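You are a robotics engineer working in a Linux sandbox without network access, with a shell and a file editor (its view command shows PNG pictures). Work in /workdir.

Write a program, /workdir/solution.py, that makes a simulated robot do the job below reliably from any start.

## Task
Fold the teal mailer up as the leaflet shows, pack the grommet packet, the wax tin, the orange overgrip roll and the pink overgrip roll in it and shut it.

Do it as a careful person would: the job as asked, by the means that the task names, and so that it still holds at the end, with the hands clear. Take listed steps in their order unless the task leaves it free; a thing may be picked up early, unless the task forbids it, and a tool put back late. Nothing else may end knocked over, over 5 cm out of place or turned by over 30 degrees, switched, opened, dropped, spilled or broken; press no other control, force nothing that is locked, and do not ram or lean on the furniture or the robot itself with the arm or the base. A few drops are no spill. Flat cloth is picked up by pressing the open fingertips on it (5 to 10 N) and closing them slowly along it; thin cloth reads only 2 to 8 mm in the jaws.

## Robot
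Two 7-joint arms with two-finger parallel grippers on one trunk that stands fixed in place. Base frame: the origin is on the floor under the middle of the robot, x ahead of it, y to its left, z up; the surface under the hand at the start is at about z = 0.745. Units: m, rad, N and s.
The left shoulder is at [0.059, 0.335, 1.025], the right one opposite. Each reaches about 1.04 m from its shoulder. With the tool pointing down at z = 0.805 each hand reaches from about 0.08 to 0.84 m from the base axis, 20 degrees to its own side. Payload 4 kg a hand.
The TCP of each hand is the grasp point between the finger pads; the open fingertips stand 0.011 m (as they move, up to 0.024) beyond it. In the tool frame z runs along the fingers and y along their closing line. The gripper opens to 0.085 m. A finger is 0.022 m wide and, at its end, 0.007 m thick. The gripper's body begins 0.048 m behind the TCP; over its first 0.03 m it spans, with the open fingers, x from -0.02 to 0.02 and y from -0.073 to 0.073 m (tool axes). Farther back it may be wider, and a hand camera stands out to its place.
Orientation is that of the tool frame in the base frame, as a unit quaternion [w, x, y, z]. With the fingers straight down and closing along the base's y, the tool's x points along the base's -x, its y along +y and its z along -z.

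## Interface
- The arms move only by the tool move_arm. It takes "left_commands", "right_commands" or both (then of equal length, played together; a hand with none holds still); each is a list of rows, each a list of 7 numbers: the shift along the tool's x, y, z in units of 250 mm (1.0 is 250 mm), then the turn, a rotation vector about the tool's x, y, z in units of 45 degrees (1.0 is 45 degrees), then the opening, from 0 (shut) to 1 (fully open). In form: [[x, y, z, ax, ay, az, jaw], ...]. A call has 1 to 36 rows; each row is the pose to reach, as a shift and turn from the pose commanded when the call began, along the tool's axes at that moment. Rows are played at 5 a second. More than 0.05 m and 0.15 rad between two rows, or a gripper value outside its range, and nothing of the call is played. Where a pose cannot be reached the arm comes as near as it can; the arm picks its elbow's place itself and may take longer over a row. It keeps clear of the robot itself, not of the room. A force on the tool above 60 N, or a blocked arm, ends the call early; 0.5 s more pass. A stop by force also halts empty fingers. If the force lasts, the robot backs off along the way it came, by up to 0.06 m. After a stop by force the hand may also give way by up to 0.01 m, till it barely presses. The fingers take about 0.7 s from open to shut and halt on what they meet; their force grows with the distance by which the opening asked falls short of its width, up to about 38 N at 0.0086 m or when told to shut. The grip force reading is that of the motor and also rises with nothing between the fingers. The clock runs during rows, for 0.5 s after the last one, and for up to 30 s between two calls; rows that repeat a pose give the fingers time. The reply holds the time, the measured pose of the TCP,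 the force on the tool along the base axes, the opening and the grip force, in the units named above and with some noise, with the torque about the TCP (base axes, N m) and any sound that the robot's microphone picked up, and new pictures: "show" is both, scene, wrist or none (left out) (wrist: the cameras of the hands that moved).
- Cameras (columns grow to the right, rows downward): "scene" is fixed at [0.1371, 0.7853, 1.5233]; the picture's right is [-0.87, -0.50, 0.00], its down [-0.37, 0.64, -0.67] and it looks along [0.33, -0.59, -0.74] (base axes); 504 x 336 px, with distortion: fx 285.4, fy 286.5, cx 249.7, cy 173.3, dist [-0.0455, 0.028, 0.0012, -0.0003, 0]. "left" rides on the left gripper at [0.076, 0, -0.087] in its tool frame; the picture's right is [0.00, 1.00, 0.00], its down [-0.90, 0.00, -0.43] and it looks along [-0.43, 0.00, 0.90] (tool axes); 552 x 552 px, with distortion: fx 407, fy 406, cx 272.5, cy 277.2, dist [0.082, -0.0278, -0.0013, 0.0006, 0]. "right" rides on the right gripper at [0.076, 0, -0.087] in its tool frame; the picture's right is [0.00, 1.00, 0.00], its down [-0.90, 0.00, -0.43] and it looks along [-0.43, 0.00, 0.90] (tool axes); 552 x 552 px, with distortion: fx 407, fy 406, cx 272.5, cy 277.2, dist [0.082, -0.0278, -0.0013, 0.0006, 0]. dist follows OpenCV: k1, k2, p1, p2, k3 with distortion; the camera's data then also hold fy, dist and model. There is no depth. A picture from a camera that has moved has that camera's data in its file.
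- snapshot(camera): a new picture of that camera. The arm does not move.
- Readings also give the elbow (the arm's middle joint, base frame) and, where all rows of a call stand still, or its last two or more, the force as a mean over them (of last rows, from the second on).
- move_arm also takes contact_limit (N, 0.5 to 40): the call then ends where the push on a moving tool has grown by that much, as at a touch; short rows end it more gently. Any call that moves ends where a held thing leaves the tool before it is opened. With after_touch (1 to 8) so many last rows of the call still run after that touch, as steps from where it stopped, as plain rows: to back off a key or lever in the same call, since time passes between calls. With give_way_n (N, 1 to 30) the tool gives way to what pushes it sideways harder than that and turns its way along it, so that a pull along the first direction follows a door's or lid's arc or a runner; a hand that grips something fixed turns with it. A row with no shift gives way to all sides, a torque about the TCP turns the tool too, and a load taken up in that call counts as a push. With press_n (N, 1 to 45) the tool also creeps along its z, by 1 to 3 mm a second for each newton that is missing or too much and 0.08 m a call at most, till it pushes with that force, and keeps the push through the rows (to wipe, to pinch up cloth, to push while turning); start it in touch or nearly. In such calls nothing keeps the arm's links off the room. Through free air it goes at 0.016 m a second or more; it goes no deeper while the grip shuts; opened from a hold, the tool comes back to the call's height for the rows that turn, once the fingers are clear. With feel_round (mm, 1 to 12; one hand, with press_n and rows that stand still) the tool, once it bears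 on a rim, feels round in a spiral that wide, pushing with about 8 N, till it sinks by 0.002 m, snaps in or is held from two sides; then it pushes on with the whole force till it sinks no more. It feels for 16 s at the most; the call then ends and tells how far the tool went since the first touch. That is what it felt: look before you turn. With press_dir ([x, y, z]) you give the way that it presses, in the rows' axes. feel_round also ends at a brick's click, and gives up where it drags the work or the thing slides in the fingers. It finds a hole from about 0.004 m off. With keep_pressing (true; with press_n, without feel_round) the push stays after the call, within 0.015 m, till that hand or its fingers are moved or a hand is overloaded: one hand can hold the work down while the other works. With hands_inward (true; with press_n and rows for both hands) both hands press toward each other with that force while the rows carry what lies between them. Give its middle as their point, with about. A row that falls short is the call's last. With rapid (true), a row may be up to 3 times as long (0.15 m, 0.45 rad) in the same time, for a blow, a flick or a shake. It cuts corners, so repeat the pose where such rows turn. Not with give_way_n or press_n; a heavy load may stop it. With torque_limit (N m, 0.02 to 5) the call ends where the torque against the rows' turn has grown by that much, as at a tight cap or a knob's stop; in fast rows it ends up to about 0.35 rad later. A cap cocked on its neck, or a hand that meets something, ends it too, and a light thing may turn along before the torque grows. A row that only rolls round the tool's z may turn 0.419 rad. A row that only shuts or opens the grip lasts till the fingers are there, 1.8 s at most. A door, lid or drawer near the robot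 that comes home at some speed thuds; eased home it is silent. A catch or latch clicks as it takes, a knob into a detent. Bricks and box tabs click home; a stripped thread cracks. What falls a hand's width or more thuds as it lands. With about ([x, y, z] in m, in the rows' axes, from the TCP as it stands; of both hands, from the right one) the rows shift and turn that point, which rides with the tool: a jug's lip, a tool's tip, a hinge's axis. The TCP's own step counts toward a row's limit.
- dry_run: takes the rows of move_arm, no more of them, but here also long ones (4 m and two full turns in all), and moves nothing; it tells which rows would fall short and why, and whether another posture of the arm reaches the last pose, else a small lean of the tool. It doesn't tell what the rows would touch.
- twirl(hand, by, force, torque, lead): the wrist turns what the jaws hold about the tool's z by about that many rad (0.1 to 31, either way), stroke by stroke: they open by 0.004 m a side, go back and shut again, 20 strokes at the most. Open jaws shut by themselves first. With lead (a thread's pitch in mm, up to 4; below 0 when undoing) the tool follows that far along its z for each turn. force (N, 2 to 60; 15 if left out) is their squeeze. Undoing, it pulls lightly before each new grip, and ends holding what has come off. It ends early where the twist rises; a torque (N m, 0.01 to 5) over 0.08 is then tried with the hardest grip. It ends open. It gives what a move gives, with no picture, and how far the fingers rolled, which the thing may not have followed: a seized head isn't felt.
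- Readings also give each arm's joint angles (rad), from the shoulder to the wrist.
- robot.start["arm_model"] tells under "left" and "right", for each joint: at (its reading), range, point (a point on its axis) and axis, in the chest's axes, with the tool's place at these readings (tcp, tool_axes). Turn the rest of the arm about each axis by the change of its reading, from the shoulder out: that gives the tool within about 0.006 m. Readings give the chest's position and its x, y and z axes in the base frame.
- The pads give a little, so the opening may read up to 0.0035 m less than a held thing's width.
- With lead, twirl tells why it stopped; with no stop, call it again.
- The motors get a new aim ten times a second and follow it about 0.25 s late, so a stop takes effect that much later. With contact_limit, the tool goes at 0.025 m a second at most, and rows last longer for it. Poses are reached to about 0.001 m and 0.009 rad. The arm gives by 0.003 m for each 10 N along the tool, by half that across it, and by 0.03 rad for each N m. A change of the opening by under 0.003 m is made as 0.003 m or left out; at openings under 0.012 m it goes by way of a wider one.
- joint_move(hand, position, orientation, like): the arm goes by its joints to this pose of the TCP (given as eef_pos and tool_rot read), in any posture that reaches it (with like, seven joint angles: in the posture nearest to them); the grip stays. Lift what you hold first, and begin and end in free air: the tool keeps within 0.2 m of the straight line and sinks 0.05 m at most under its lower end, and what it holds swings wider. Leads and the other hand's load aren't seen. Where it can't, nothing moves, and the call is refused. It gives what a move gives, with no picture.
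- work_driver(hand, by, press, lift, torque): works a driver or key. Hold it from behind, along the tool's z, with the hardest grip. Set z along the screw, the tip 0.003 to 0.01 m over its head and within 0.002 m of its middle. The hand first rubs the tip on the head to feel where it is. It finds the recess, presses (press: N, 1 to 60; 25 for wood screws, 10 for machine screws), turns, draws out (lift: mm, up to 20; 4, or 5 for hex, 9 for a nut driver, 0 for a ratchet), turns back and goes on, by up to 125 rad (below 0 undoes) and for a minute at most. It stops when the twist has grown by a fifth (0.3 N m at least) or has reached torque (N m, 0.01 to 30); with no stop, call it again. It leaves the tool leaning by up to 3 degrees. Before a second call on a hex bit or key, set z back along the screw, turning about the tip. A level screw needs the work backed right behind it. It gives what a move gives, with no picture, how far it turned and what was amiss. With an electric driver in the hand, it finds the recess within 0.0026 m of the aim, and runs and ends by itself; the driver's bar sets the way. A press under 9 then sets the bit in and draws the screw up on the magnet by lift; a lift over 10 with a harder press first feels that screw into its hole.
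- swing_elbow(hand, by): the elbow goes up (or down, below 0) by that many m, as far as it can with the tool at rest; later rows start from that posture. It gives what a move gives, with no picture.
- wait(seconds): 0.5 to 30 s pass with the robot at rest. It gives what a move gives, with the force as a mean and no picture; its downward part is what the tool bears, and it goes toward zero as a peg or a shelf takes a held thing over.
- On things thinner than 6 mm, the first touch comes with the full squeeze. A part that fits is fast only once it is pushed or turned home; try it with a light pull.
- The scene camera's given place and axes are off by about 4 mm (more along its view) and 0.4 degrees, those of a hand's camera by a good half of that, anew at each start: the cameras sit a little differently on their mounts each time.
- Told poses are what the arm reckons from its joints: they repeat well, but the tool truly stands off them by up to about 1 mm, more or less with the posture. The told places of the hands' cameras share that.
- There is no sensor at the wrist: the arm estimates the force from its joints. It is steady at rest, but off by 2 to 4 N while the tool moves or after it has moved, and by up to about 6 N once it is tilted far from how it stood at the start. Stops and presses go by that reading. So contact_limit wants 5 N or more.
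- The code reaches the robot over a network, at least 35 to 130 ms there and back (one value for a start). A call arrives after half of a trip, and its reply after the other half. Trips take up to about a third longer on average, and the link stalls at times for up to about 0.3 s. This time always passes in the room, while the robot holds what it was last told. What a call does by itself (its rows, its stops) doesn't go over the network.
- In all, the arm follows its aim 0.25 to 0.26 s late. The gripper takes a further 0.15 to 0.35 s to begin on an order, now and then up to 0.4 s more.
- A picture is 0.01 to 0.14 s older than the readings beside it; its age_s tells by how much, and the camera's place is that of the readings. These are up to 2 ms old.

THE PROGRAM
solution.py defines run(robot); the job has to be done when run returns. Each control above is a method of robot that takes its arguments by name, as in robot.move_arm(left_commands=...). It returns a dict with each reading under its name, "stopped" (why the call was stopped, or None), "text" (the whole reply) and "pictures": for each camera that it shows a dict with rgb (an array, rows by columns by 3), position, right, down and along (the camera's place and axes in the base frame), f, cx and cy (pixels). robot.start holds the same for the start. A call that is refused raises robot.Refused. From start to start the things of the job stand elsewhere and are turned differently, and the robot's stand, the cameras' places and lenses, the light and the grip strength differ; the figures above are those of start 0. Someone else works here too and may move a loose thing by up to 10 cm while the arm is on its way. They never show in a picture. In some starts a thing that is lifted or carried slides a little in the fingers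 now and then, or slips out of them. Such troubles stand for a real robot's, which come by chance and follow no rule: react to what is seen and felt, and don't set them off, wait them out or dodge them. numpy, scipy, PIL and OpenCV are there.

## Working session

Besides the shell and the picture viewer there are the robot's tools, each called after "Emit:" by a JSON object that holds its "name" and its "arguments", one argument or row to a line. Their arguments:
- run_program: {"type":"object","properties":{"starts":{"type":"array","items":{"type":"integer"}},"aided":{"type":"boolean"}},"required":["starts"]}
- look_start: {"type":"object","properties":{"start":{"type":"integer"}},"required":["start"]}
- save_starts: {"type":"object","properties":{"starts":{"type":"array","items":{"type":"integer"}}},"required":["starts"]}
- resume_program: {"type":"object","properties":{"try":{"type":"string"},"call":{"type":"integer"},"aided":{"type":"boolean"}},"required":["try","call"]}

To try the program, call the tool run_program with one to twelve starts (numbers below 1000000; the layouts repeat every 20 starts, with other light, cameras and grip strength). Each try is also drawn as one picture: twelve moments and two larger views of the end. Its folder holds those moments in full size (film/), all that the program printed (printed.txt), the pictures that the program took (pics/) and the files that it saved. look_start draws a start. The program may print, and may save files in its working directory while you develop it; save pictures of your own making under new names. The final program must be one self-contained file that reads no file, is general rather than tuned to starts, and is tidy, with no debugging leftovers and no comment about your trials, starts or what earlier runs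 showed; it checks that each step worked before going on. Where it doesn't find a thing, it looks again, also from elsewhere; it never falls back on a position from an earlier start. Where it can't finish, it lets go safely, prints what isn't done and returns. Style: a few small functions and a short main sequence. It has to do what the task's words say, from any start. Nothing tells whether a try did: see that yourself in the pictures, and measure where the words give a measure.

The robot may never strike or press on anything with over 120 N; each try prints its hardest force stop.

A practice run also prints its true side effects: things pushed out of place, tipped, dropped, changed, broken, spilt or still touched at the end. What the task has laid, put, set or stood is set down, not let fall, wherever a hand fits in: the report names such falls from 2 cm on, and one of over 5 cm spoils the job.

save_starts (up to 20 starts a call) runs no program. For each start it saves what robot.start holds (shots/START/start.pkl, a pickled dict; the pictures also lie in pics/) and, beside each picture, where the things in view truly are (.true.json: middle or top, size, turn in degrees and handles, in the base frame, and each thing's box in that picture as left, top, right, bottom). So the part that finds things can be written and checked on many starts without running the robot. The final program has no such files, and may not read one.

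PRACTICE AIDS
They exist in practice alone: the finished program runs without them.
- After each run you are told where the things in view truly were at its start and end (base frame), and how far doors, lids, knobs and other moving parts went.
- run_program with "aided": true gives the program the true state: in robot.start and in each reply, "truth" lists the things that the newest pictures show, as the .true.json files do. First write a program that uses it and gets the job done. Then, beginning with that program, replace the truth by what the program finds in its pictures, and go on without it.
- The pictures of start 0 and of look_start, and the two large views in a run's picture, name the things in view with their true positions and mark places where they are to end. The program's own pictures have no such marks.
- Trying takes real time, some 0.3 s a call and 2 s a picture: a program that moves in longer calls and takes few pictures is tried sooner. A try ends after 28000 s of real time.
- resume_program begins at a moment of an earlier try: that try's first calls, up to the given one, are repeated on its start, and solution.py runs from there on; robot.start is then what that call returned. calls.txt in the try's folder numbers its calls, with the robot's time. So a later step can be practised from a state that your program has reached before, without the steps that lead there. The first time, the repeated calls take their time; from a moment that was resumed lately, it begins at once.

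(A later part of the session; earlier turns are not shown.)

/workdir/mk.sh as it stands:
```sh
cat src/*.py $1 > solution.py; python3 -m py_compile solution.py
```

```bash
cd /workdir && sh mk.sh && sed -n 128,290p src/5_fold.py; cat src/7_close.py
```

```text
def stand_side(rig, side):
    """Creases one side's outer wall, so that it stands half up."""
    names = [f"{SIDE[side]} {part}" for part in ("outer", "top", "inner")]
    rig.expected = dict(zip(names, (43, 1, 17)))
    turn, held = tilt(0, 0, -side * X), on_floor(-side)

    def lifting(outer, inner):
        wall = side_wall(side, outer, 0.4 * min(inner, 30), inner - 0.4 * min(inner, 30))[2]
        return Pose(wall.at(61.5, 0, -1.5) + [side * 8, 0, -10], turn)

    def pushing(angle, clear=0):
        wall = side_wall(side, angle, 0, 0)[0]
        return touching(wall.at(np.interp(angle, [30, 60], [57, 52]), 0, -1.5 - clear), -wall.normal,
                        lean(side, 0, np.interp(angle, [30, 92], [25, 39])))
    edge_height = side_wall(side, *(rig.state[name] for name in names))[2].at(61.5)[2]
    if edge_height < 15:
        lift_flap(rig, side, held, [side * 234.5, 0, 0], side * X, turn, 65, 6.5)
    else:
        travel(rig, {side: above(Pose([side * 262, 0, 0], turn)), -side: above(held)})
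        check_place(rig)
        hold(rig, -side, held, 34)
    if edge_height < 60:
        rig.go(side, *(lifting(*bend) for bend in ((2, 13), (10, 22), (18, 28), (34, 36), (48, 42), (57, 45))), step=6)
        rig.go(side, lifting(44, 36), lifting(28, 20), Pose([side * 245, 0, 75], turn), step=12)
    travel(rig, {side: [pushing(30).moved(side * 100, 0, 40), pushing(30).moved(side * 50, 0, 14)]})
    rig.go(side, *map(pushing, np.linspace(30, 93, 14)), step=10)
    rig.go(side, *map(pushing, np.linspace(93, 40, 7)), pushing(33, 8), step=12)
    travel(rig, {side: [pushing(33, 8).moved(side * 75, 0, 35), pushing(33, 8).moved(side * 85, 0, 130)]})
    release(rig, -side)


def pressing_ears(side, back, front, ears, angle, lower):
    """Open fingers on the tips of one side's ears, which tip the end walls from where they rest up to that angle.

    They also lead the ears inward, clear of the side wall that stands half up beneath them. They are aimed so much
    lower that neither ear can slip, and a little nearer, since the arm gives way upward and outward.
    """
    tips = np.array([ear_panel(end_wall(end, max(angle, rest)), side, np.interp(angle, [62, 80], [ears, 89])).at(52, 50)
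                     for end, rest in ((1, back), (-1, front))])
    middle = [*tips.mean(0)[:2], tips[:, 2].max()] - lower * Z - 0.18 * max(lower, 0) * Y
    return Pose(middle, tilt(side * 7, 0, -side * X), min(85, tips[0, 1] - tips[1, 1] - 13))


def ends_upright(rig, hand):
    """Whether the pictures show each end wall upright rather than leaning out."""
    pictures, upright = [rig.picture("scene"), rig.picture(SIDE[hand])], rig.state | {"back": 90, "front": 90}
    return all(cover(upright, pictures) > cover(upright | {end: 60}, pictures) for end in ("back", "front"))


def rolling(side, outer, top, inner, spot, elevation=None, gap=None, clear=0, lower=0):
    """Open fingers astride a side: the upper one on the inner wall, that far from its crease, the lower on the outer."""
    first, _, wall = side_wall(side, outer, top, inner)
    point = wall.at(spot, 0, -1.5)
    if elevation is None:
        span = point - first.at(30, 0, -1.5)
        elevation, gap = np.degrees(np.arctan2(-side * span[0], span[2])), np.linalg.norm(span) - 1
    back, up = swing(side * X, Z, elevation)
    point = point - wall.normal * (clear + max(0, 6.5 * up @ wall.normal, (12.5 * up + 6 * back) @ wall.normal))
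    return Pose(point - up * gap / 2 - lower * Z, aim(-back, -Y), gap)


def raise_side(rig, side):
    """Pushes the outer wall upright. For the first side, the other hand brings the end walls up by their ears
    meanwhile. It presses lightly, or they would lean in under the side's top."""
    def raising(*keys):
        return [rolling(side, *key[:3], 14, *key[3:]) for key in between(*keys)[1:]]
    start, middle, end = (43, 3, 16, 28, 20), (68, 4, 20, 29, 31), (89, 8, 24, 32, 46)
    first = rolling(side, min(rig.state[SIDE[side] + " outer"], 43), 3, 16, 14, 28, 20, clear=12)
    approach = [first.moved(side * 65, 0, 70), first.moved(side * 40, 0, 22)]
    if locked(rig.state, -side):
        travel(rig, {side: approach, -side: above(on_floor(-side))})
        check_place(rig)
        hold(rig, -side, on_floor(-side), 32)
        rig.go(side, first, *raising(start, start, middle), step=6, turn=3)
    else:
        rests = rig.state["back"], rig.state["front"]
        pressing = partial(pressing_ears, -side, *rests, 80 - 5 * min(rig.attempts[side], 3))
        travel(rig, {side: approach, -side: [pressing(0, -70), pressing(0, -30)]})
        check_place(rig)
        rig.together({side: [first] * 2, -side: [pressing(0, -3), pressing(0, 11)]}, step=10)
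        rig.together({side: raising(start, start, middle),
                      -side: [pressing(angle, 11) for angle in np.linspace(min(rests), 84, 9)[1:]]}, step=5, turn=3)
        rig.holds[-side] = pressing(84, 0)
    rig.go(side, *raising(middle, end), step=5, turn=3)
    rig.attempts[side] += 1
    if not locked(rig.state, -side) and not ends_upright(rig, -side):
        raise Setback("the fingers missed an ear")


def crease_top(rig, side):
    """Bends the narrow top inward. A side that has been rolled before needs no pressure, but the lower finger's support."""
    fresh = rig.state[SIDE[side] + " top"] + rig.state[SIDE[side] + " inner"] < 80

    def creasing(*keys):
        return [rolling(side, *key[:3], 14, 32, 46 if fresh else 41, lower=key[3] * fresh) for key in between(*keys)[1:]]
    rig.go(side, *creasing((89, 8, 24, 0), (91, 20, 35, 1), (91, 50, 42, 4)), step=4, turn=3)
    rig.go(side, *creasing((91, 50, 42, 4), (91, 80, 42, 8), (91, 100, 22, 14)), step=4, turn=3)
    if fresh and not 4 < rig.give(side) < 19:
        raise Setback("the side's top does not bend")
    rig.go(side, *creasing((91, 100, 22, 14), (90, 90, 24, 2)), step=4, turn=3)


def gripping(side, x, gap=0, slant=0):
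    """A grip from above on a side wall, with the middle of the pads that far out."""
    return Pose([side * x, 0, 31], tilt(side * slant, 0), gap).backed(-18)


def squeeze_side(rig, side):
    """Squeezes the inner wall against the outer one. Rocking the shut hand outward lifts the tabs over the floor."""
    rig.go(side, gripping(side, 88, 33), step=4, turn=3)
    closing = [gripping(side, 103 - gap / 2, gap, -6) for gap in (33, 28, 23, 18)]
    for slant in (6, 9, 12):
        rig.go(side, *closing, *(gripping(side, 99.8 + s / 3, 0, s) for s in (-6, -6, slant, 0)), turn=3)
        if rig.measured(side).gap < 12:
            return abs(rig.measured(side).tip[0])
        closing = []
    raise Setback("the inner wall does not go down")


def seat_tabs(rig, side, x):
    """Rocks the shut hand inward, which drives the tabs into the slots, and takes a new grip till both have clicked."""
    for slant in (9, 12, 15) if side == LEFT else (9, 9, 9):
        rig.go(side, gripping(side, x), gripping(side, x, 0, -slant), turn=3)
        rig.go(side, *[gripping(side, x + 1, 9 + slant, -slant)] * 3, gripping(side, x + 4, 18), turn=3)
        if rig.sounds.count("click") >= 2:
            break
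        rig.go(side, *[gripping(side, x)] * 3)


def press_ridge(rig, side, x):
    """Lets go widely, since a side that springs open clings to the fingers, and presses the tabs all the way in."""
    wide, ridge = gripping(side, x + 16, 70), Pose([side * x, 0, 66], DOWN)
    rig.go(side, *[wide] * 4, wide.moved(z=85), *[ridge.moved(z=30)] * 4)
    hold(rig, side, ridge, 28)
    release(rig, side)


def roll_side(rig, side):
    """Rolls one side's inner wall over the ears and down, and presses its tabs into the slots."""
    rig.expected = {"back": 90, "front": 90, "left wing": 0} | {
        f"{SIDE[side]} {part}": 90 for part in ("outer", "top", "inner", "back ear", "front ear")}
    if not locked(rig.state, -side):
        rig.expected |= {f"{SIDE[-side]} {part}": angle for part, angle in (("outer", 36), ("back ear", 86), ("front ear", 86))}
    raise_side(rig, side)
    rig.sounds = ""
    crease_top(rig, side)
    rig.go(side, *(rolling(side, *key, 38) for key in between((90, 85, 28), (90, 80, 55), (90, 76, 72))), step=5, turn=3)
    x = squeeze_side(rig, side)
    seat_tabs(rig, side, x)
    press_ridge(rig, side, x)
    release(rig, -side)
    if rig.sounds.count("click") >= 2 or rig.attempts[side] > 1:
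        rig.seated.add(side)


# ---------------------------------------------------------------- shutting

def wing_grip(side, lid, angle, along=87, gap=0):
    """A wing taken from above, the fingers along the lid."""
    wing = wing_panel(lid_panel(lid), side, angle)
    return Pose(wing.at(35, along), aim(-wing.across, -wing.along), gap)


def tuck_grip(lid, angle, x=62, gap=0):
    """The tuck flap taken from its right end."""
    tuck = tuck_panel(lid_panel(lid), angle)
    return Pose(tuck.at(38, x), aim(-X, -tuck.along), gap)


def leave_wing(rig, side, lid):
    clear = wing_grip(side, lid, 89, 120, 15)
    rig.go(side, wing_grip(side, lid, 89), *[wing_grip(side, lid, 89, gap=15)] * 3)
    rig.go(side, clear, Pose(clear.moved(side * 80, 0, 20).tip, wing_grip(side, lid - 15, 89).turn, 15), step=15)


def hold_left_wall(rig):
    held = touching(np.array([-108, 40, 64.5]), Z, tilt(-15, 8, X))
    travel(rig, {LEFT: [Pose([-185, 10, 160], tilt(-15, -5, X + Y)), held.moved(-15, 0, 52), held.moved(z=17)]})
    hold(rig, LEFT, held, 30, [-0.05, -0.25, -1])


def fold_lid(rig):
    """Folds both wings in, brings them inside the side walls with the lid, and creases the lid and the tuck flap."""
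    rig.expected = {"lid": 40, "tuck": 44, "left wing": 87, "right wing": 87}
    lid, tuck = rig.state["lid"], rig.state["tuck"]
    wings = {side: rig.state[name + " wing"] for side, name in SIDE.items()}
    waiting = {side: wing_grip(side, lid, wings[side], 140, 34) for side in SIDE}
    travel(rig, {side: [Pose([side * 170, -20, 225], DOWN, 34), waiting[side].moved(side * 25, -45, 12), waiting[side]]
                 for side in SIDE})
    check_place(rig)
    pinch(rig, {side: [wing_grip(side, lid, wings[side], gap=34)] for side in SIDE})
    rig.together({side: [wing_grip(side, *key) for key in between((lid, wings[side]), (lid, 95), steps=19)[1:]
                         + between((lid, 95), (27, 95), (42, 91), steps=7)[1:]] for side in SIDE})
    leave_wing(rig, RIGHT, 42)
    travel(rig, {RIGHT: [Pose([200, -60, 190], lean(RIGHT, 0, 50), 42), tuck_grip(42, tuck, 130, 42)]})
    pinch(rig, {RIGHT: [tuck_grip(42, tuck, gap=42)]})
    leave_wing(rig, LEFT, 42)
    hold_left_wall(rig)
    rig.go(RIGHT, *(tuck_grip(*key) for key in between((41, tuck), (72, 4), (42, 8), (44, 90), (40, 46), steps=11)[1:]))
    rig.go(RIGHT, *[tuck_grip(40, 46, gap=21)] * 3, tuck_grip(40, 46, 125, 21), step=15)
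    travel(rig, {RIGHT: [Pose([190, -70, 220], lean(RIGHT, 0, 50))]})
    release(rig, LEFT)


def astride(lid, tuck, slope=None, gap=None, clear=0, on_lid=False):
    """Open fingers astride the lid's front edge, one on the tuck flap and one on the lid."""
    front, back = tuck_panel(lid_panel(lid), tuck).at(35, 0, -1.5 - clear), lid_panel(lid).at(80, 0, -1.5)
    if slope is None:
        slope, gap = np.degrees(np.arctan2(*(back - front)[:0:-1])), np.linalg.norm(back - front)
    line, up = swing(Y, Z, slope)
    middle = back - line * gap / 2 if on_lid else front + line * gap / 2
    return Pose(middle + 3 * up, about(X, slope) * tilt(17, 0, -X), gap)


def tuck_in(rig):
    """Folds the tuck flap well under, leads it in behind the front wall and brings the lid most of the way down."""
    rig.expected = {"lid": 84, "tuck": 96, "left wing": 89, "right wing": 89}
    lid, tuck = min(rig.state["lid"], 46) - 1, rig.state["tuck"]
    first = astride(lid, tuck, -3, 75, clear=12)
    travel(rig, {RIGHT: [Pose([150, -70, 230], tilt(35, -5, 0.6 * Y - X), 42), first.moved(30, -10, 35)]})
    check_place(rig)
    hold_left_wall(rig)
    folding = between((lid, tuck, -3, 75), (lid + 5, 72, 0, 70), (lid / 2 + 30, 96, 3, 60))
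    rig.go(RIGHT, first, *(astride(*key) for key in folding), step=6)
    rig.go(RIGHT, *(astride(*key) for key in between((lid / 2 + 30, 96), (55, 120), (64, 121), (72, 115))[1:]), step=6)
    if rig.give(RIGHT) > 7:
        raise Setback("the tuck flap has met the front wall")
    lowering = between((72, 22, 55), (74, 18, 66), (82, 8, 70), (87, 3, 70))[1:]
    rig.go(RIGHT, *(astride(angle, 100, slope, gap, on_lid=True) for angle, slope, gap in lowering), step=6)
    travel(rig, {RIGHT: [rig.aimed(RIGHT).moved(z=45), rig.aimed(RIGHT).moved(60, -10, 120)]})
    release(rig, LEFT)


def reopen_lid(rig):
    """Lifts the lid by the edge of its tuck flap, which has come down outside the front wall."""
    rig.expected = {"lid": 40, "tuck": rig.state["tuck"] + 8, "left wing": 86, "right wing": 86}

    def lifting(lid):
        edge = tuck_panel(lid_panel(lid), rig.state["tuck"]).at(56.5, 52)
        return Pose([edge[0], edge[1] + 4, max(13, edge[2] - 26)], lean(RIGHT, -8, 30))
    path = [lifting(lid) for lid in np.linspace(rig.state["lid"], 42, 12)]
    travel(rig, {RIGHT: [path[0].moved(110, -10, 150), path[0].moved(70, 0, 25)]})
    check_place(rig)
    hold_left_wall(rig)
    rig.go(RIGHT, path[0].moved(45), *path, path[-1].moved(z=-25), path[-1].moved(80, 0, -25), step=10)
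    release(rig, LEFT)


def press_lid(rig):
    """Presses the lid's front down flush."""
    rig.expected = {"lid": 91, "tuck": 89}
    pressing = touching(lid_panel(90).at(108, 10, -1.5), Z, tilt(17, -5, -X))
    travel(rig, {RIGHT: [pressing.moved(60, -20, 130), pressing.moved(z=55)]})
    check_place(rig)
    rig.go(RIGHT, pressing.moved(z=35), pressing.moved(z=-6), step=4)
    rig.go(RIGHT, pressing.moved(z=15), pressing.moved(60, -20, 120), step=15)
```

```bash
cd /workdir && cat src/2_model.py src/3_vision.py
```

```text
# ---------------------------------------------------------------- the mailer

def oblong(length, half_width):
    return [(0, -half_width), (length, -half_width), (length, half_width), (0, half_width)]


EAR = [(0, 2.5), (58, 2.5), (62, 6.5), (62, 44.5), (37, 58.5), (0, 60.5)]
WING = [(0, 2), (18.6, 8.5), (30.6, 23.5), (42.6, 41.5), (53, 59), (53, 104), (0, 122.5)]
TUCK = [(0, -87.4), (40, -87.4), (51, -81), (56.5, -68), (56.5, 68), (51, 81), (40, 87.4), (0, 87.4)]
INNER_WALL = [(0, -63.5), (61.5, -60), (61.5, 60), (0, 63.5)]
HINGES = ["back", "front", "lid", "tuck"] + [
    f"{side} {part}" for side in SIDE.values() for part in ("back ear", "front ear", "wing", "outer", "top", "inner")]


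class Panel(namedtuple("Panel", "root along across normal outline")):
    """A flat piece of card: a point of its crease, its axes, the normal to the inside, and its outline."""

    def at(self, along, across=0, inward=0):
        return self.root + along * self.along + across * self.across + inward * self.normal

    def next(self, length, angle, outline):
        """The panel that hangs on this one's far edge."""
        along, normal = swing(self.along, self.normal, angle)
        return Panel(self.at(length), along, self.across, normal, outline)

    def flap(self, across, angle, outline):
        """The panel that hangs on one of this one's side edges."""
        along, normal = swing(np.sign(across) * self.across, self.normal, angle)
        return Panel(self.at(0, across), along, self.along, normal, outline)


def end_wall(end, angle):
    """The back wall (end 1) or the front wall (end -1)."""
    return Panel(1.5 * Z, end * Y, X, Z, None).next(66.5, angle, oblong(63, 100))


def side_wall(side, outer, top, inner):
    """The outer wall, the narrow top and the inner wall of one side."""
    first = Panel(1.5 * Z, side * X, Y, Z, None).next(103.2, outer, oblong(63.1, 67.5))
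    second = first.next(63.1, top, oblong(6.7, 64))
    return first, second, second.next(6.7, inner, INNER_WALL)


def lid_panel(angle, back=89):
    return end_wall(1, back).next(63, angle, oblong(129.5, 92.4))


def tuck_panel(lid, angle):
    return lid.next(129.5, angle, TUCK)


def wing_panel(lid, side, angle):
    return lid.flap(side * 92.4, angle, WING)


def ear_panel(wall, side, angle):
    return wall.flap(side * 100, angle, EAR)


def locked(state, side):
    """Whether that side stays upright by itself, as it does only when its tabs hold it."""
    return state[SIDE[side] + " outer"] > 82


def mailer_panels(state):
    back, front = end_wall(1, state["back"]), end_wall(-1, state["front"])
    lid = lid_panel(state["lid"], state["back"])
    panels = [Panel(1.5 * Z - 66.5 * Y, Y, X, Z, oblong(133, 103.2)), back, front, lid, tuck_panel(lid, state["tuck"])]
    for side, name in SIDE.items():
        panels += [ear_panel(back, side, state[name + " back ear"]), ear_panel(front, side, state[name + " front ear"]),
                   wing_panel(lid, side, state[name + " wing"]),
                   *side_wall(side, *(state[f"{name} {part}"] for part in ("outer", "top", "inner")))]
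    return panels


def mailer_shape(state):
    """The corners of all panels in the room, and the panel's normal at each."""
    panels, turn = mailer_panels(state), about(Z, state["yaw"]).as_matrix()
    corners = np.vstack([p.root + np.dot(p.outline, [p.along, p.across]) for p in panels])
    normals = np.repeat([p.normal for p in panels], [len(p.outline) for p in panels], axis=0)
    return corners @ turn.T + [state["x"], state["y"], 0], normals @ turn.T


# ---------------------------------------------------------------- seeing the mailer

MOUNTS = {f"{camera} camera {k}": spread for camera in SIDE.values() for k, spread in enumerate((2, 2, 3, .25, .25, .25))}
FLAT = dict.fromkeys(HINGES + list(MOUNTS), 0.0) | {"x": 410.0, "y": 220.0, "yaw": -90.0}
PLACE = {"x": 40, "y": 40, "yaw": 15}
PANEL_ENDS = np.cumsum([len(panel.outline) for panel in mailer_panels(FLAT)])


def edge_weights():
    """The matrix that turns the panels' corners into points all along their edges."""
    corners = mailer_shape(FLAT)[0]
    return np.vstack([np.linspace(a, b, int(np.linalg.norm((a - b) @ corners) / 5) + 3)[1:-1]
                      for panel in np.split(np.eye(len(corners)), PANEL_ENDS[:-1])
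                      for a, b in zip(panel, np.roll(panel, 1, axis=0))])


EDGES = edge_weights()


def disc(radius):
    return cv2.getStructuringElement(cv2.MORPH_ELLIPSE, (2 * radius + 1,) * 2)


def despeckled(mask, radius):
    return cv2.morphologyEx(np.uint8(mask), cv2.MORPH_OPEN, disc(radius)) > 0


def widened(mask, radius):
    return cv2.dilate(np.uint8(mask), disc(radius)) > 0


def edge_distance(mask):
    """Each pixel's distance from the mask's edge, negative inside. Narrow slits don't count."""
    mask = cv2.morphologyEx(np.uint8(mask), cv2.MORPH_CLOSE, disc(3))
    outside, inside = (cv2.distanceTransform(m, cv2.DIST_L2, 5) for m in (1 - mask, mask))
    return cv2.GaussianBlur(np.clip(np.where(mask, 0.5 - inside, outside - 0.5), -300, 300), (0, 0), 0.8)


def sample(image, pixels):
    return map_coordinates(image, pixels[:, ::-1].T, order=1)


def table_grey(rgb):
    """How a camera renders the grey of the table, which fills much of this picture."""
    pixels = rgb[::4, ::4].reshape(-1, 3)
    grey = pixels[(pixels.min(1) > 60) & (pixels.max(1) < 1.45 * pixels.min(1))]
    return np.float32(np.median(grey, axis=0) if len(grey) > 200 else 160)


class Picture:
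    """A picture freed of distortion and cast, with its teal part and the part that no black gripper hides."""

    def __init__(self, camera, data, grey):
        self.camera = camera
        self.place = 1000 * np.array(data["position"]) - TABLE * Z
        self.axes = np.array([data["right"], data["down"], data["along"]])
        self.lens = np.array([[data["f"], 0, data["cx"]], [0, data["fy"], data["cy"]], [0, 0, 1]])
        plain = cv2.undistort(np.float32(data["rgb"]), self.lens, np.array(data["dist"]))
        self.rgb = cv2.GaussianBlur(plain, (0, 0), 0.8) / grey
        red, green, blue = np.moveaxis(self.rgb, 2, 0)
        tint = (green + blue) / 2 - red
        self.teal = widened(despeckled(tint > 0.4 * red + 0.05, 1), 2) & (tint > cv2.dilate(tint, disc(2)) / 2)
        dark = despeckled((self.rgb.max(2) < 0.36) & ~self.teal, 2)
        dark[[0, -1]] = dark[:, [0, -1]] = True
        self.clear = ~widened(dark, 7)
        self.distance = edge_distance(self.teal)

    def mounted(self, state):
        """The camera's true place and axes."""
        error = [state.get(f"{self.camera} camera {k}", 0.0) for k in range(6)]
        return self.place + error[:3] @ self.axes, Rotation.from_rotvec(np.radians(error[3:])).as_matrix() @ self.axes

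    def pixels(self, state, points):
        place, axes = self.mounted(state)
        seen = (points - place) @ (self.lens @ axes).T
        return seen[:, :2] / np.maximum(seen[:, 2:], 20)

    def points(self, state, pixels, height):
        """Where the pixels' rays meet the level plane of that height."""
        place, axes = self.mounted(state)
        rays = np.column_stack([pixels, np.ones(len(pixels))]) @ np.linalg.inv(self.lens @ axes).T
        return place + rays * (height - place[2]) / np.minimum(rays[:, 2:], -1e-3)

    def facing(self, shape):
        """The corners of the faces that are turned to the camera; the cut edges are not teal."""
        corners, normals = shape
        return corners + 1.5 * normals * np.sign(np.sum((self.place - corners) * normals, axis=1, keepdims=True))

    def covered(self, state, shape):
        """The part of the picture that the mailer covers."""
        mask = np.zeros(self.teal.shape, np.uint8)
        for face in np.split(np.int32(np.round(16 * self.pixels(state, self.facing(shape)))), PANEL_ENDS[:-1]):
            cv2.fillPoly(mask, [face], 1, shift=4)
        return mask > 0

    def outline(self, state, shape):
        """The edge points that are seen on the mailer's outline."""
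        pixels = self.pixels(state, EDGES @ self.facing(shape))
        outside = sample(edge_distance(self.covered(state, shape)), pixels) > -1.1
        return EDGES[outside & (sample(np.float32(self.clear), pixels) > 0.99)]


def outlines(state, pictures):
    shape = mailer_shape(state)
    return {picture: picture.outline(state, shape) for picture in pictures}


def misses(state, chosen):
    """By how many pixels each chosen point of the outline misses the edge of the teal."""
    shape = mailer_shape(state)
    return np.concatenate([sample(picture.distance, picture.pixels(state, edges @ picture.facing(shape)))
                           for picture, edges in chosen.items()])


def agreement(state, pictures):
    """The part of the mailer's outline that is found in the pictures."""
    miss = misses(state, outlines(state, pictures))
    return np.sum(np.abs(miss) < 2) / max(len(miss), 50)


def cover(state, pictures):
    """How much more teal than else the mailer would cover in the pictures."""
    shape = mailer_shape(state)
    return sum(2 * p.teal[seen].sum() - seen.sum() for p in pictures for seen in [p.covered(state, shape) & p.clear])


def fit(state, pictures, spreads):
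    """The nearby state that fits the pictures best. spreads names what may change, and by about how much."""
    def changed(change):
        return state | {name: state[name] + spreads[name] * c for name, c in zip(spreads, change)}
    change, each = np.zeros(len(spreads)), np.eye(len(spreads))
    for tolerance in (20, 14, 10, 7, 5, 3.5, 2.5, 2, 1.5, 1.5):
        chosen = outlines(changed(change), pictures)
        miss = misses(changed(change), chosen)
        slopes = np.array([(misses(changed(change + 0.01 * one), chosen) - miss) / 0.01 for one in each])
        weighted = slopes / (1 + (miss / tolerance) ** 2) ** 2 / (3 * tolerance) ** 2
        change -= np.linalg.solve(weighted @ slopes.T + each, weighted @ miss + change)
    return changed(change)


def search(state, pictures, hinges=()):
    """The state that covers the teal best, of places all round this one and of all angles of the hinges named."""
    for shift, turn in ((50, 15), (20, 6)):
        state = max((state | {"x": state["x"] + shift * i, "y": state["y"] + shift * j, "yaw": state["yaw"] + turn * k}
                     for i, j, k in product(range(-3, 4), range(-3, 4), range(-2, 3))), key=lambda s: cover(s, pictures))
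        for hinge in hinges:
            angles = sorted(range(0, 101, 10), key=lambda angle: abs(angle - state[hinge]))
            state = max((state | {hinge: float(angle)} for angle in angles), key=lambda s: cover(s, pictures))
    return state


# ---------------------------------------------------------------- seeing the things

Thing = namedtuple("Thing", "name width length height colour has lacks", defaults=[()])
GRID = np.mgrid[-44:45, -44:45]


def circle(radius):
    return np.clip(radius + 0.5 - np.hypot(*GRID), 0, 1)


def band(width, start, end):
    return (np.abs(GRID[0]) <= width / 2) & (GRID[1] >= start) & (GRID[1] <= end)


# A thing is known by the colour of its top and by the shapes that the top has and lacks. A round one has no length.
PACKET = Thing("grommet packet", 40, 60, 22, "plain", [band(40, -30, 14), band(40, 15, 30)])
TIN = Thing("wax tin", 49, None, 21, "wine", [circle(20.7), circle(24.3)], [circle(8)])
ROLLS = [Thing(colour + " overgrip roll", 44, None, 26, colour, [circle(22), circle(8)]) for colour in ("orange", "pink")]
THINGS = {thing.name: thing for thing in (PACKET, TIN, *ROLLS)}

# How they look when they have tipped over. A shape that is listed more than once has to fit more closely.
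TIPPED = [Thing(PACKET.name, 22, 60, 40, "plain", [band(22, -30, 30)] * 4),
          Thing(TIN.name, 49, None, 21, "gold", [circle(24.3)] * 2, [circle(8)]),
          *(Thing(roll.name, 26, 44, 22, roll.colour, [band(26, -22, 22)] * 2) for roll in ROLLS)]


def colours(rgb):
    """Masks of the colours that the things and their board have, wide enough for glare and overexposure."""
    red, green, blue = np.moveaxis(rgb + 0.02, 2, 0)
    reddish, yellowish = (red - green) / (red + green), (green - blue) / (green + blue)
    return {"plain": (np.abs(reddish) < 0.1) & (np.abs(yellowish) < 0.1),
            "wine": (reddish > -0.06) & (np.abs(yellowish - 0.04) < 0.11),
            "gold": (reddish < 0.2) & (yellowish > 0.08),
            "orange": (reddish > 0.08) & (yellowish > 0.15),
            "pink": (reddish > 0.04) & (yellowish < -0.02),
            "wood": (reddish > 0.02) & (yellowish > 0.07)}


def grain(image):
    """The edges of an image as complex numbers: the phase is twice their direction, the size grows with their contrast."""
    image = cv2.GaussianBlur(np.float32(image), (0, 0), 0.8)
    return np.sum(np.atleast_3d(np.gradient(image, axis=0) + 1j * np.gradient(image, axis=1)) ** 2, axis=2)


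def weighed(image, weights):
    return cv2.filter2D(np.float32(image), -1, np.float32(weights))


def likeness(thing, edges, yaw):
    """For each place of a plan view, how well its edges follow the thing's shapes with that turn."""
    def found(shape):
        wanted = grain(cv2.warpAffine(np.float32(shape), cv2.getRotationMatrix2D((44, 44), float(yaw), 1), shape.shape))
        return np.clip((weighed(edges.real, wanted.real) + weighed(edges.imag, wanted.imag)) / np.abs(wanted).sum(), 0, 1)
    return np.prod([found(shape) for shape in thing.has] + [1 - found(shape) ** 2 for shape in thing.lacks], axis=0) ** 0.5


def locate(thing, picture, state, near=None):
    """The middle of the thing's underside and its turn, in the room; None if the picture does not show it."""
    middle, half = picture.points(state, [[276, 190]], 0)[0], int(0.7 * picture.place[2])
    x, y = np.mgrid[-half:half, -half:half] + middle[:2, None, None]
    plan = np.column_stack([x.ravel(), y.ravel(), np.full(x.size, thing.height + 6)])
    pixels = np.float32(picture.pixels(state, plan)).reshape(*x.shape, 2)
    rgb = cv2.remap(picture.rgb, pixels, None, cv2.INTER_LINEAR)
    masks, edges, yaw = colours(rgb), grain(np.log(rgb + 0.1)), 0
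    edges /= np.abs(edges) + 0.03 ** 2
    coloured = np.clip(weighed(masks[thing.colour], circle(19) / circle(19).sum()) / 0.6, 0, 1)
    for turns in (range(0, 360, 10), range(-6, 7, 2)) if thing.length else ():
        yaw = max((yaw + turn for turn in turns), key=lambda yaw: np.max(coloured * likeness(thing, edges, yaw)))
    score = coloured * likeness(thing, edges, yaw)
    if near is not None:
        score[np.hypot(x - near[0], y - near[1]) < 12] *= 1.25
    best = np.unravel_index(score.argmax(), score.shape)
    if score[best] < 0.66:
        return None
    around = np.abs(np.hypot(x - x[best], y - y[best]) - 40) < 5
    base = 9 if masks["wood"][around].mean() > 0.35 else 0
    return Pose(picture.points(state, [pixels[best]], thing.height + base)[0] - thing.height * Z, about(Z, yaw))
```

```bash
cd /workdir && sh mk.sh && awk 'length>130{print FILENAME": "FNR": "length}' solution.py; python3 -m pyflakes solution.py 2>&1 | head; python3 -c "import solution; print('ok')"; grep -nE "open\(|say\(|TRUTH|truth" solution.py; cp solution.py final_083.py; rm -rf src_083; cp -r src src_083; sed -n '/^def back_wall/,/^def front_wall/p' solution.py
```

```text
python3.13: No module named pyflakes
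ok
def back_wall(rig):
    """The left arm can swing the lid only if the blank points about away from the robot, so one that doesn't is turned first."""
    x, y, yaw = (round(rig.state[name]) for name in PLACE)
    if rig.state["back"] >= 45:
        return None
    if rig.state["left wing"] < 22:
        return (lift_wing,)
    return (fold_back,) if abs(yaw + 86 - (y - 230) / 7) < 19.5 else (drag, (x - 25, max(y + 10, 240), -85))


def front_wall(rig):
```

Emit:
{"name": "run_program", "arguments": {
  "starts": [3001,3024,3046,3068,3089,3110,3134,3157,3178,3195,3213,3220]
}}

```text
start 3001: the program ran to its end; ended at 729 s after 445 calls; force stops 0; side effects: none; picture: runs/083_start3001/film.png
truly, at the start (base frame, m): teal mailer middle [0.409, 0.299, 0.746], turned -81.0 degrees; grommet packet middle [0.509, -0.232, 0.765], turned 163.0 degrees; teal mailer inside top [0.413, 0.299, 0.748], turned -81.0 degrees; wax tin middle [0.431, -0.201, 0.764], turned 159.0 degrees; orange overgrip roll middle [0.545, -0.139, 0.767], turned 159.0 degrees; pink overgrip roll middle [0.467, -0.108, 0.767], turned 179.0 degrees; teal mailer right back ear middle [0.526, 0.186, 0.746], turned to 0.0 degrees (shut 90.0, open 0.0); teal mailer right outer wall middle [0.431, 0.165, 0.746], turned to 0.0 degrees (shut 90.0, open 0.0); teal mailer back wall middle [0.506, 0.315, 0.746], turned to -0.0 degrees (shut 90.0, open 0.0); teal mailer right wall top middle [0.437, 0.131, 0.746], turned to 0.0 degrees (shut 90.0, open 0.0); teal mailer right lid wing middle [0.621, 0.216, 0.746], turned to 0.0 degrees (shut 90.0, open 0.0); teal mailer right inner wall middle [0.442, 0.097, 0.746], turned to 0.0 degrees (shut 90.0, open 0.0); teal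 mailer lid middle [0.601, 0.33, 0.746], turned to 0.0 degrees (shut 90.0, open 0.0); order board middle [0.487, -0.172, 0.749], turned 159.0 degrees; teal mailer right front ear middle [0.335, 0.155, 0.746], turned to -0.0 degrees (shut 90.0, open 0.0); teal mailer front wall middle [0.313, 0.283, 0.746], turned to 0.0 degrees (shut 90.0, open 0.0)
truly, at the end (base frame, m): teal mailer middle [0.544, 0.165, 0.746], turned -86.0 degrees; teal mailer right wall top middle [0.551, 0.065, 0.809], turned to 92.2 degrees (shut 90.0, open 0.0); teal mailer left wall top middle [0.537, 0.265, 0.81], turned to 90.2 degrees (shut 90.0, open 0.0); teal mailer right lid wing middle [0.55, 0.073, 0.785], turned to 89.0 degrees (shut 90.0, open 0.0); teal mailer right front ear middle [0.514, 0.063, 0.777], turned to 89.6 degrees (shut 90.0, open 0.0); teal mailer left lid wing middle [0.537, 0.257, 0.785], turned to 89.0 degrees (shut 90.0, open 0.0); teal mailer lid middle [0.545, 0.165, 0.809], turned to 89.5 degrees (shut 90.0, open 0.0); teal mailer left front ear middle [0.5, 0.262, 0.777], turned to 89.6 degrees (shut 90.0, open 0.0); teal mailer right outer wall middle [0.551, 0.062, 0.778], turned to 89.6 degrees (shut 90.0, open 0.0); teal mailer right inner wall middle [0.551, 0.069, 0.778], turned to 87.1 degrees (shut 90.0, open 0.0); teal mailer left outer wall middle [0.537, 0.268, 0.778], turned to 89.6 degrees (shut 90.0, open 0.0); teal mailer left inner wall middle [0.537, 0.261, 0.778], turned to 89.1 degrees (shut 90.0, open 0.0); teal mailer tuck flap middle [0.48, 0.161, 0.78], turned to 90.1 degrees (shut 90.0, open 0.0); teal mailer front wall middle [0.477, 0.16, 0.778], turned to 89.3 degrees (shut 90.0, open 0.0); teal mailer back wall middle [0.61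, 0.17, 0.778], turned to 91.0 degrees (shut 90.0, open 0.0); order board middle [0.487, -0.172, 0.749], turned 159.0 degrees
truly, parts that move: teal mailer right back ear turns from 90 (shut) to 0 (open) degrees: 0 at the start, -1.2 to 152.8 on the way, 89.6 at the end; teal mailer right outer wall turns from 90 (shut) to 0 (open) degrees: 0 at the start, 0 to 90.4 on the way, 89.6 at the end; teal mailer back wall turns from 90 (shut) to 0 (open) degrees: -0 at the start, -0 to 96.7 on the way, 91 at the end; teal mailer right wall top turns from 90 (shut) to 0 (open) degrees: 0 at the start, 0 to 99.1 on the way, 92.2 at the end; teal mailer right lid wing turns from 90 (shut) to 0 (open) degrees: 0 at the start, 0 to 90.6 on the way, 89 at the end; teal mailer right inner wall turns from 90 (shut) to 0 (open) degrees: 0 at the start, 0 to 105.9 on the way, 87.1 at the end; teal mailer lid turns from 90 (shut) to 0 (open) degrees: 0 at the start, -2.1 to 89.5 on the way, 89.5 at the end; teal mailer right front ear turns from 90 (shut) to 0 (open) degrees: -0 at the start, -0.8 to 154 on the way, 89.6 at the end
The mailer is folded, packed and shut.

start 3024: the program ran to its end; ended at 741 s after 445 calls; force stops 0; side effects: none; picture: runs/083_start3024/film.png
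truly, at the start (base frame, m): teal mailer middle [0.362, 0.25, 0.746], turned -81.0 degrees; grommet packet middle [0.311, -0.186, 0.765], turned -4.0 degrees; teal mailer inside top [0.366, 0.251, 0.748], turned -81.0 degrees; wax tin middle [0.394, -0.198, 0.764], turned -8.0 degrees; orange overgrip roll middle [0.297, -0.285, 0.767], turned -8.0 degrees; pink overgrip roll middle [0.38, -0.297, 0.767], turned 12.0 degrees; red scrap tray middle [0.491, -0.475, 0.759], turned -90.0 degrees; order board middle [0.345, -0.239, 0.749], turned -8.0 degrees; teal mailer right back ear middle [0.479, 0.138, 0.746], turned to 0.0 degrees (shut 90.0, open 0.0); teal mailer right outer wall middle [0.384, 0.117, 0.746], turned to 0.0 degrees (shut 90.0, open 0.0); teal mailer right wall top middle [0.39, 0.083, 0.746], turned to 0.0 degrees (shut 90.0, open 0.0); teal mailer right inner wall middle [0.395, 0.049, 0.746], turned to 0.0 degrees (shut 90.0, open 0.0); teal mailer right lid wing middle [0.575, 0.168, 0.746], turned to 0.0 degrees (shut 90.0, open 0.0); teal mailer back wall middle [0.459, 0.266, 0.746], turned to -0.0 degrees (shut 90.0, open 0.0); teal mailer right front ear middle [0.288, 0.107, 0.746], turned to -0.0 degrees (shut 90.0, open 0.0); teal mailer lid middle [0.554, 0.282, 0.746], turned to 0.0 degrees (shut 90.0, open 0.0)
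truly, at the end (base frame, m): teal mailer middle [0.543, 0.165, 0.746], turned -86.0 degrees; teal mailer right wall top middle [0.549, 0.065, 0.809], turned to 91.7 degrees (shut 90.0, open 0.0); teal mailer left wall top middle [0.537, 0.265, 0.809], turned to 91.5 degrees (shut 90.0, open 0.0); teal mailer right lid wing middle [0.548, 0.073, 0.785], turned to 89.0 degrees (shut 90.0, open 0.0); teal mailer right front ear middle [0.512, 0.063, 0.777], turned to 89.6 degrees (shut 90.0, open 0.0); teal mailer left lid wing middle [0.536, 0.257, 0.785], turned to 89.0 degrees (shut 90.0, open 0.0); teal mailer left front ear middle [0.5, 0.263, 0.777], turned to 89.6 degrees (shut 90.0, open 0.0); teal mailer right outer wall middle [0.549, 0.062, 0.778], turned to 89.6 degrees (shut 90.0, open 0.0); teal mailer lid middle [0.543, 0.165, 0.808], turned to 90.0 degrees (shut 90.0, open 0.0); teal mailer right inner wall middle [0.549, 0.069, 0.778], turned to 87.7 degrees (shut 90.0, open 0.0); teal mailer left outer wall middle [0.537, 0.269, 0.778], turned to 89.6 degrees (shut 90.0, open 0.0); teal mailer left inner wall middle [0.537, 0.261, 0.778], turned to 87.8 degrees (shut 90.0, open 0.0); teal mailer tuck flap middle [0.479, 0.161, 0.779], turned to 89.6 degrees (shut 90.0, open 0.0); teal mailer front wall middle [0.476, 0.161, 0.778], turned to 89.2 degrees (shut 90.0, open 0.0); teal mailer back wall middle [0.609, 0.169, 0.778], turned to 91.1 degrees (shut 90.0, open 0.0); mailer leaflet middle [0.816, 0.21, 0.878], turned -85.0 degrees
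truly, parts that move: teal mailer right back ear turns from 90 (shut) to 0 (open) degrees: 0 at the start, -1.3 to 152 on the way, 89.6 at the end; teal mailer right outer wall turns from 90 (shut) to 0 (open) degrees: 0 at the start, 0 to 90.9 on the way, 89.6 at the end; teal mailer right wall top turns from 90 (shut) to 0 (open) degrees: 0 at the start, 0 to 99.2 on the way, 91.7 at the end; teal mailer right inner wall turns from 90 (shut) to 0 (open) degrees: 0 at the start, 0 to 105.1 on the way, 87.7 at the end; teal mailer right lid wing turns from 90 (shut) to 0 (open) degrees: 0 at the start, 0 to 90.5 on the way, 89 at the end; teal mailer back wall turns from 90 (shut) to 0 (open) degrees: -0 at the start, -0.1 to 96 on the way, 91.1 at the end; teal mailer right front ear turns from 90 (shut) to 0 (open) degrees: -0 at the start, -0.9 to 155.7 on the way, 89.6 at the end; teal mailer lid turns from 90 (shut) to 0 (open) degrees: 0 at the start, -2.7 to 90 on the way, 90 at the end
The mailer is folded, packed and shut.

start 3046: the program ran to its end; ended at 770 s after 445 calls; force stops 0; side effects: none; picture: runs/083_start3046/film.png
truly, at the start (base frame, m): teal mailer middle [0.414, 0.23, 0.746], turned -68.0 degrees; grommet packet middle [0.429, -0.111, 0.765], turned -58.0 degrees; teal mailer inside top [0.418, 0.231, 0.748], turned -68.0 degrees; wax tin middle [0.469, -0.185, 0.764], turned -62.0 degrees; orange overgrip roll middle [0.341, -0.158, 0.767], turned -62.0 degrees; pink overgrip roll middle [0.381, -0.232, 0.767], turned -42.0 degrees; order board middle [0.407, -0.17, 0.749], turned -62.0 degrees; teal mailer right back ear middle [0.552, 0.145, 0.746], turned to 0.0 degrees (shut 90.0, open 0.0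); teal mailer right outer wall middle [0.464, 0.104, 0.746], turned to 0.0 degrees (shut 90.0, open 0.0); teal mailer back wall middle [0.505, 0.266, 0.746], turned to -0.0 degrees (shut 90.0, open 0.0); teal mailer right wall top middle [0.477, 0.072, 0.746], turned to 0.0 degrees (shut 90.0, open 0.0); teal mailer right lid wing middle [0.639, 0.195, 0.746], turned to 0.0 degrees (shut 90.0, open 0.0); teal mailer right inner wall middle [0.489, 0.04, 0.746], turned to 0.0 degrees (shut 90.0, open 0.0); teal mailer lid middle [0.594, 0.302, 0.746], turned to 0.0 degrees (shut 90.0, open 0.0); teal mailer right front ear middle [0.372, 0.073, 0.746], turned to -0.0 degrees (shut 90.0, open 0.0); teal mailer front wall middle [0.323, 0.194, 0.746], turned to 0.0 degrees (shut 90.0, open 0.0)
truly, at the end (base frame, m): teal mailer middle [0.543, 0.164, 0.746], turned -86.0 degrees; teal mailer right wall top middle [0.549, 0.064, 0.809], turned to 92.4 degrees (shut 90.0, open 0.0); teal mailer left wall top middle [0.536, 0.264, 0.809], turned to 91.2 degrees (shut 90.0, open 0.0); teal mailer right lid wing middle [0.548, 0.072, 0.785], turned to 89.0 degrees (shut 90.0, open 0.0); teal mailer right front ear middle [0.512, 0.062, 0.777], turned to 89.6 degrees (shut 90.0, open 0.0); teal mailer left lid wing middle [0.536, 0.257, 0.785], turned to 89.0 degrees (shut 90.0, open 0.0); teal mailer lid middle [0.543, 0.164, 0.808], turned to 89.8 degrees (shut 90.0, open 0.0); teal mailer right outer wall middle [0.549, 0.061, 0.778], turned to 89.6 degrees (shut 90.0, open 0.0); teal mailer left front ear middle [0.5, 0.262, 0.777], turned to 89.6 degrees (shut 90.0, open 0.0); teal mailer right inner wall middle [0.549, 0.068, 0.778], turned to 86.9 degrees (shut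 90.0, open 0.0); teal mailer left outer wall middle [0.536, 0.268, 0.778], turned to 89.6 degrees (shut 90.0, open 0.0); teal mailer left inner wall middle [0.537, 0.261, 0.778], turned to 88.2 degrees (shut 90.0, open 0.0); teal mailer tuck flap middle [0.479, 0.16, 0.779], turned to 89.8 degrees (shut 90.0, open 0.0); teal mailer front wall middle [0.476, 0.16, 0.778], turned to 89.2 degrees (shut 90.0, open 0.0); teal mailer back wall middle [0.608, 0.169, 0.778], turned to 91.1 degrees (shut 90.0, open 0.0); order board middle [0.407, -0.17, 0.749], turned -62.0 degrees
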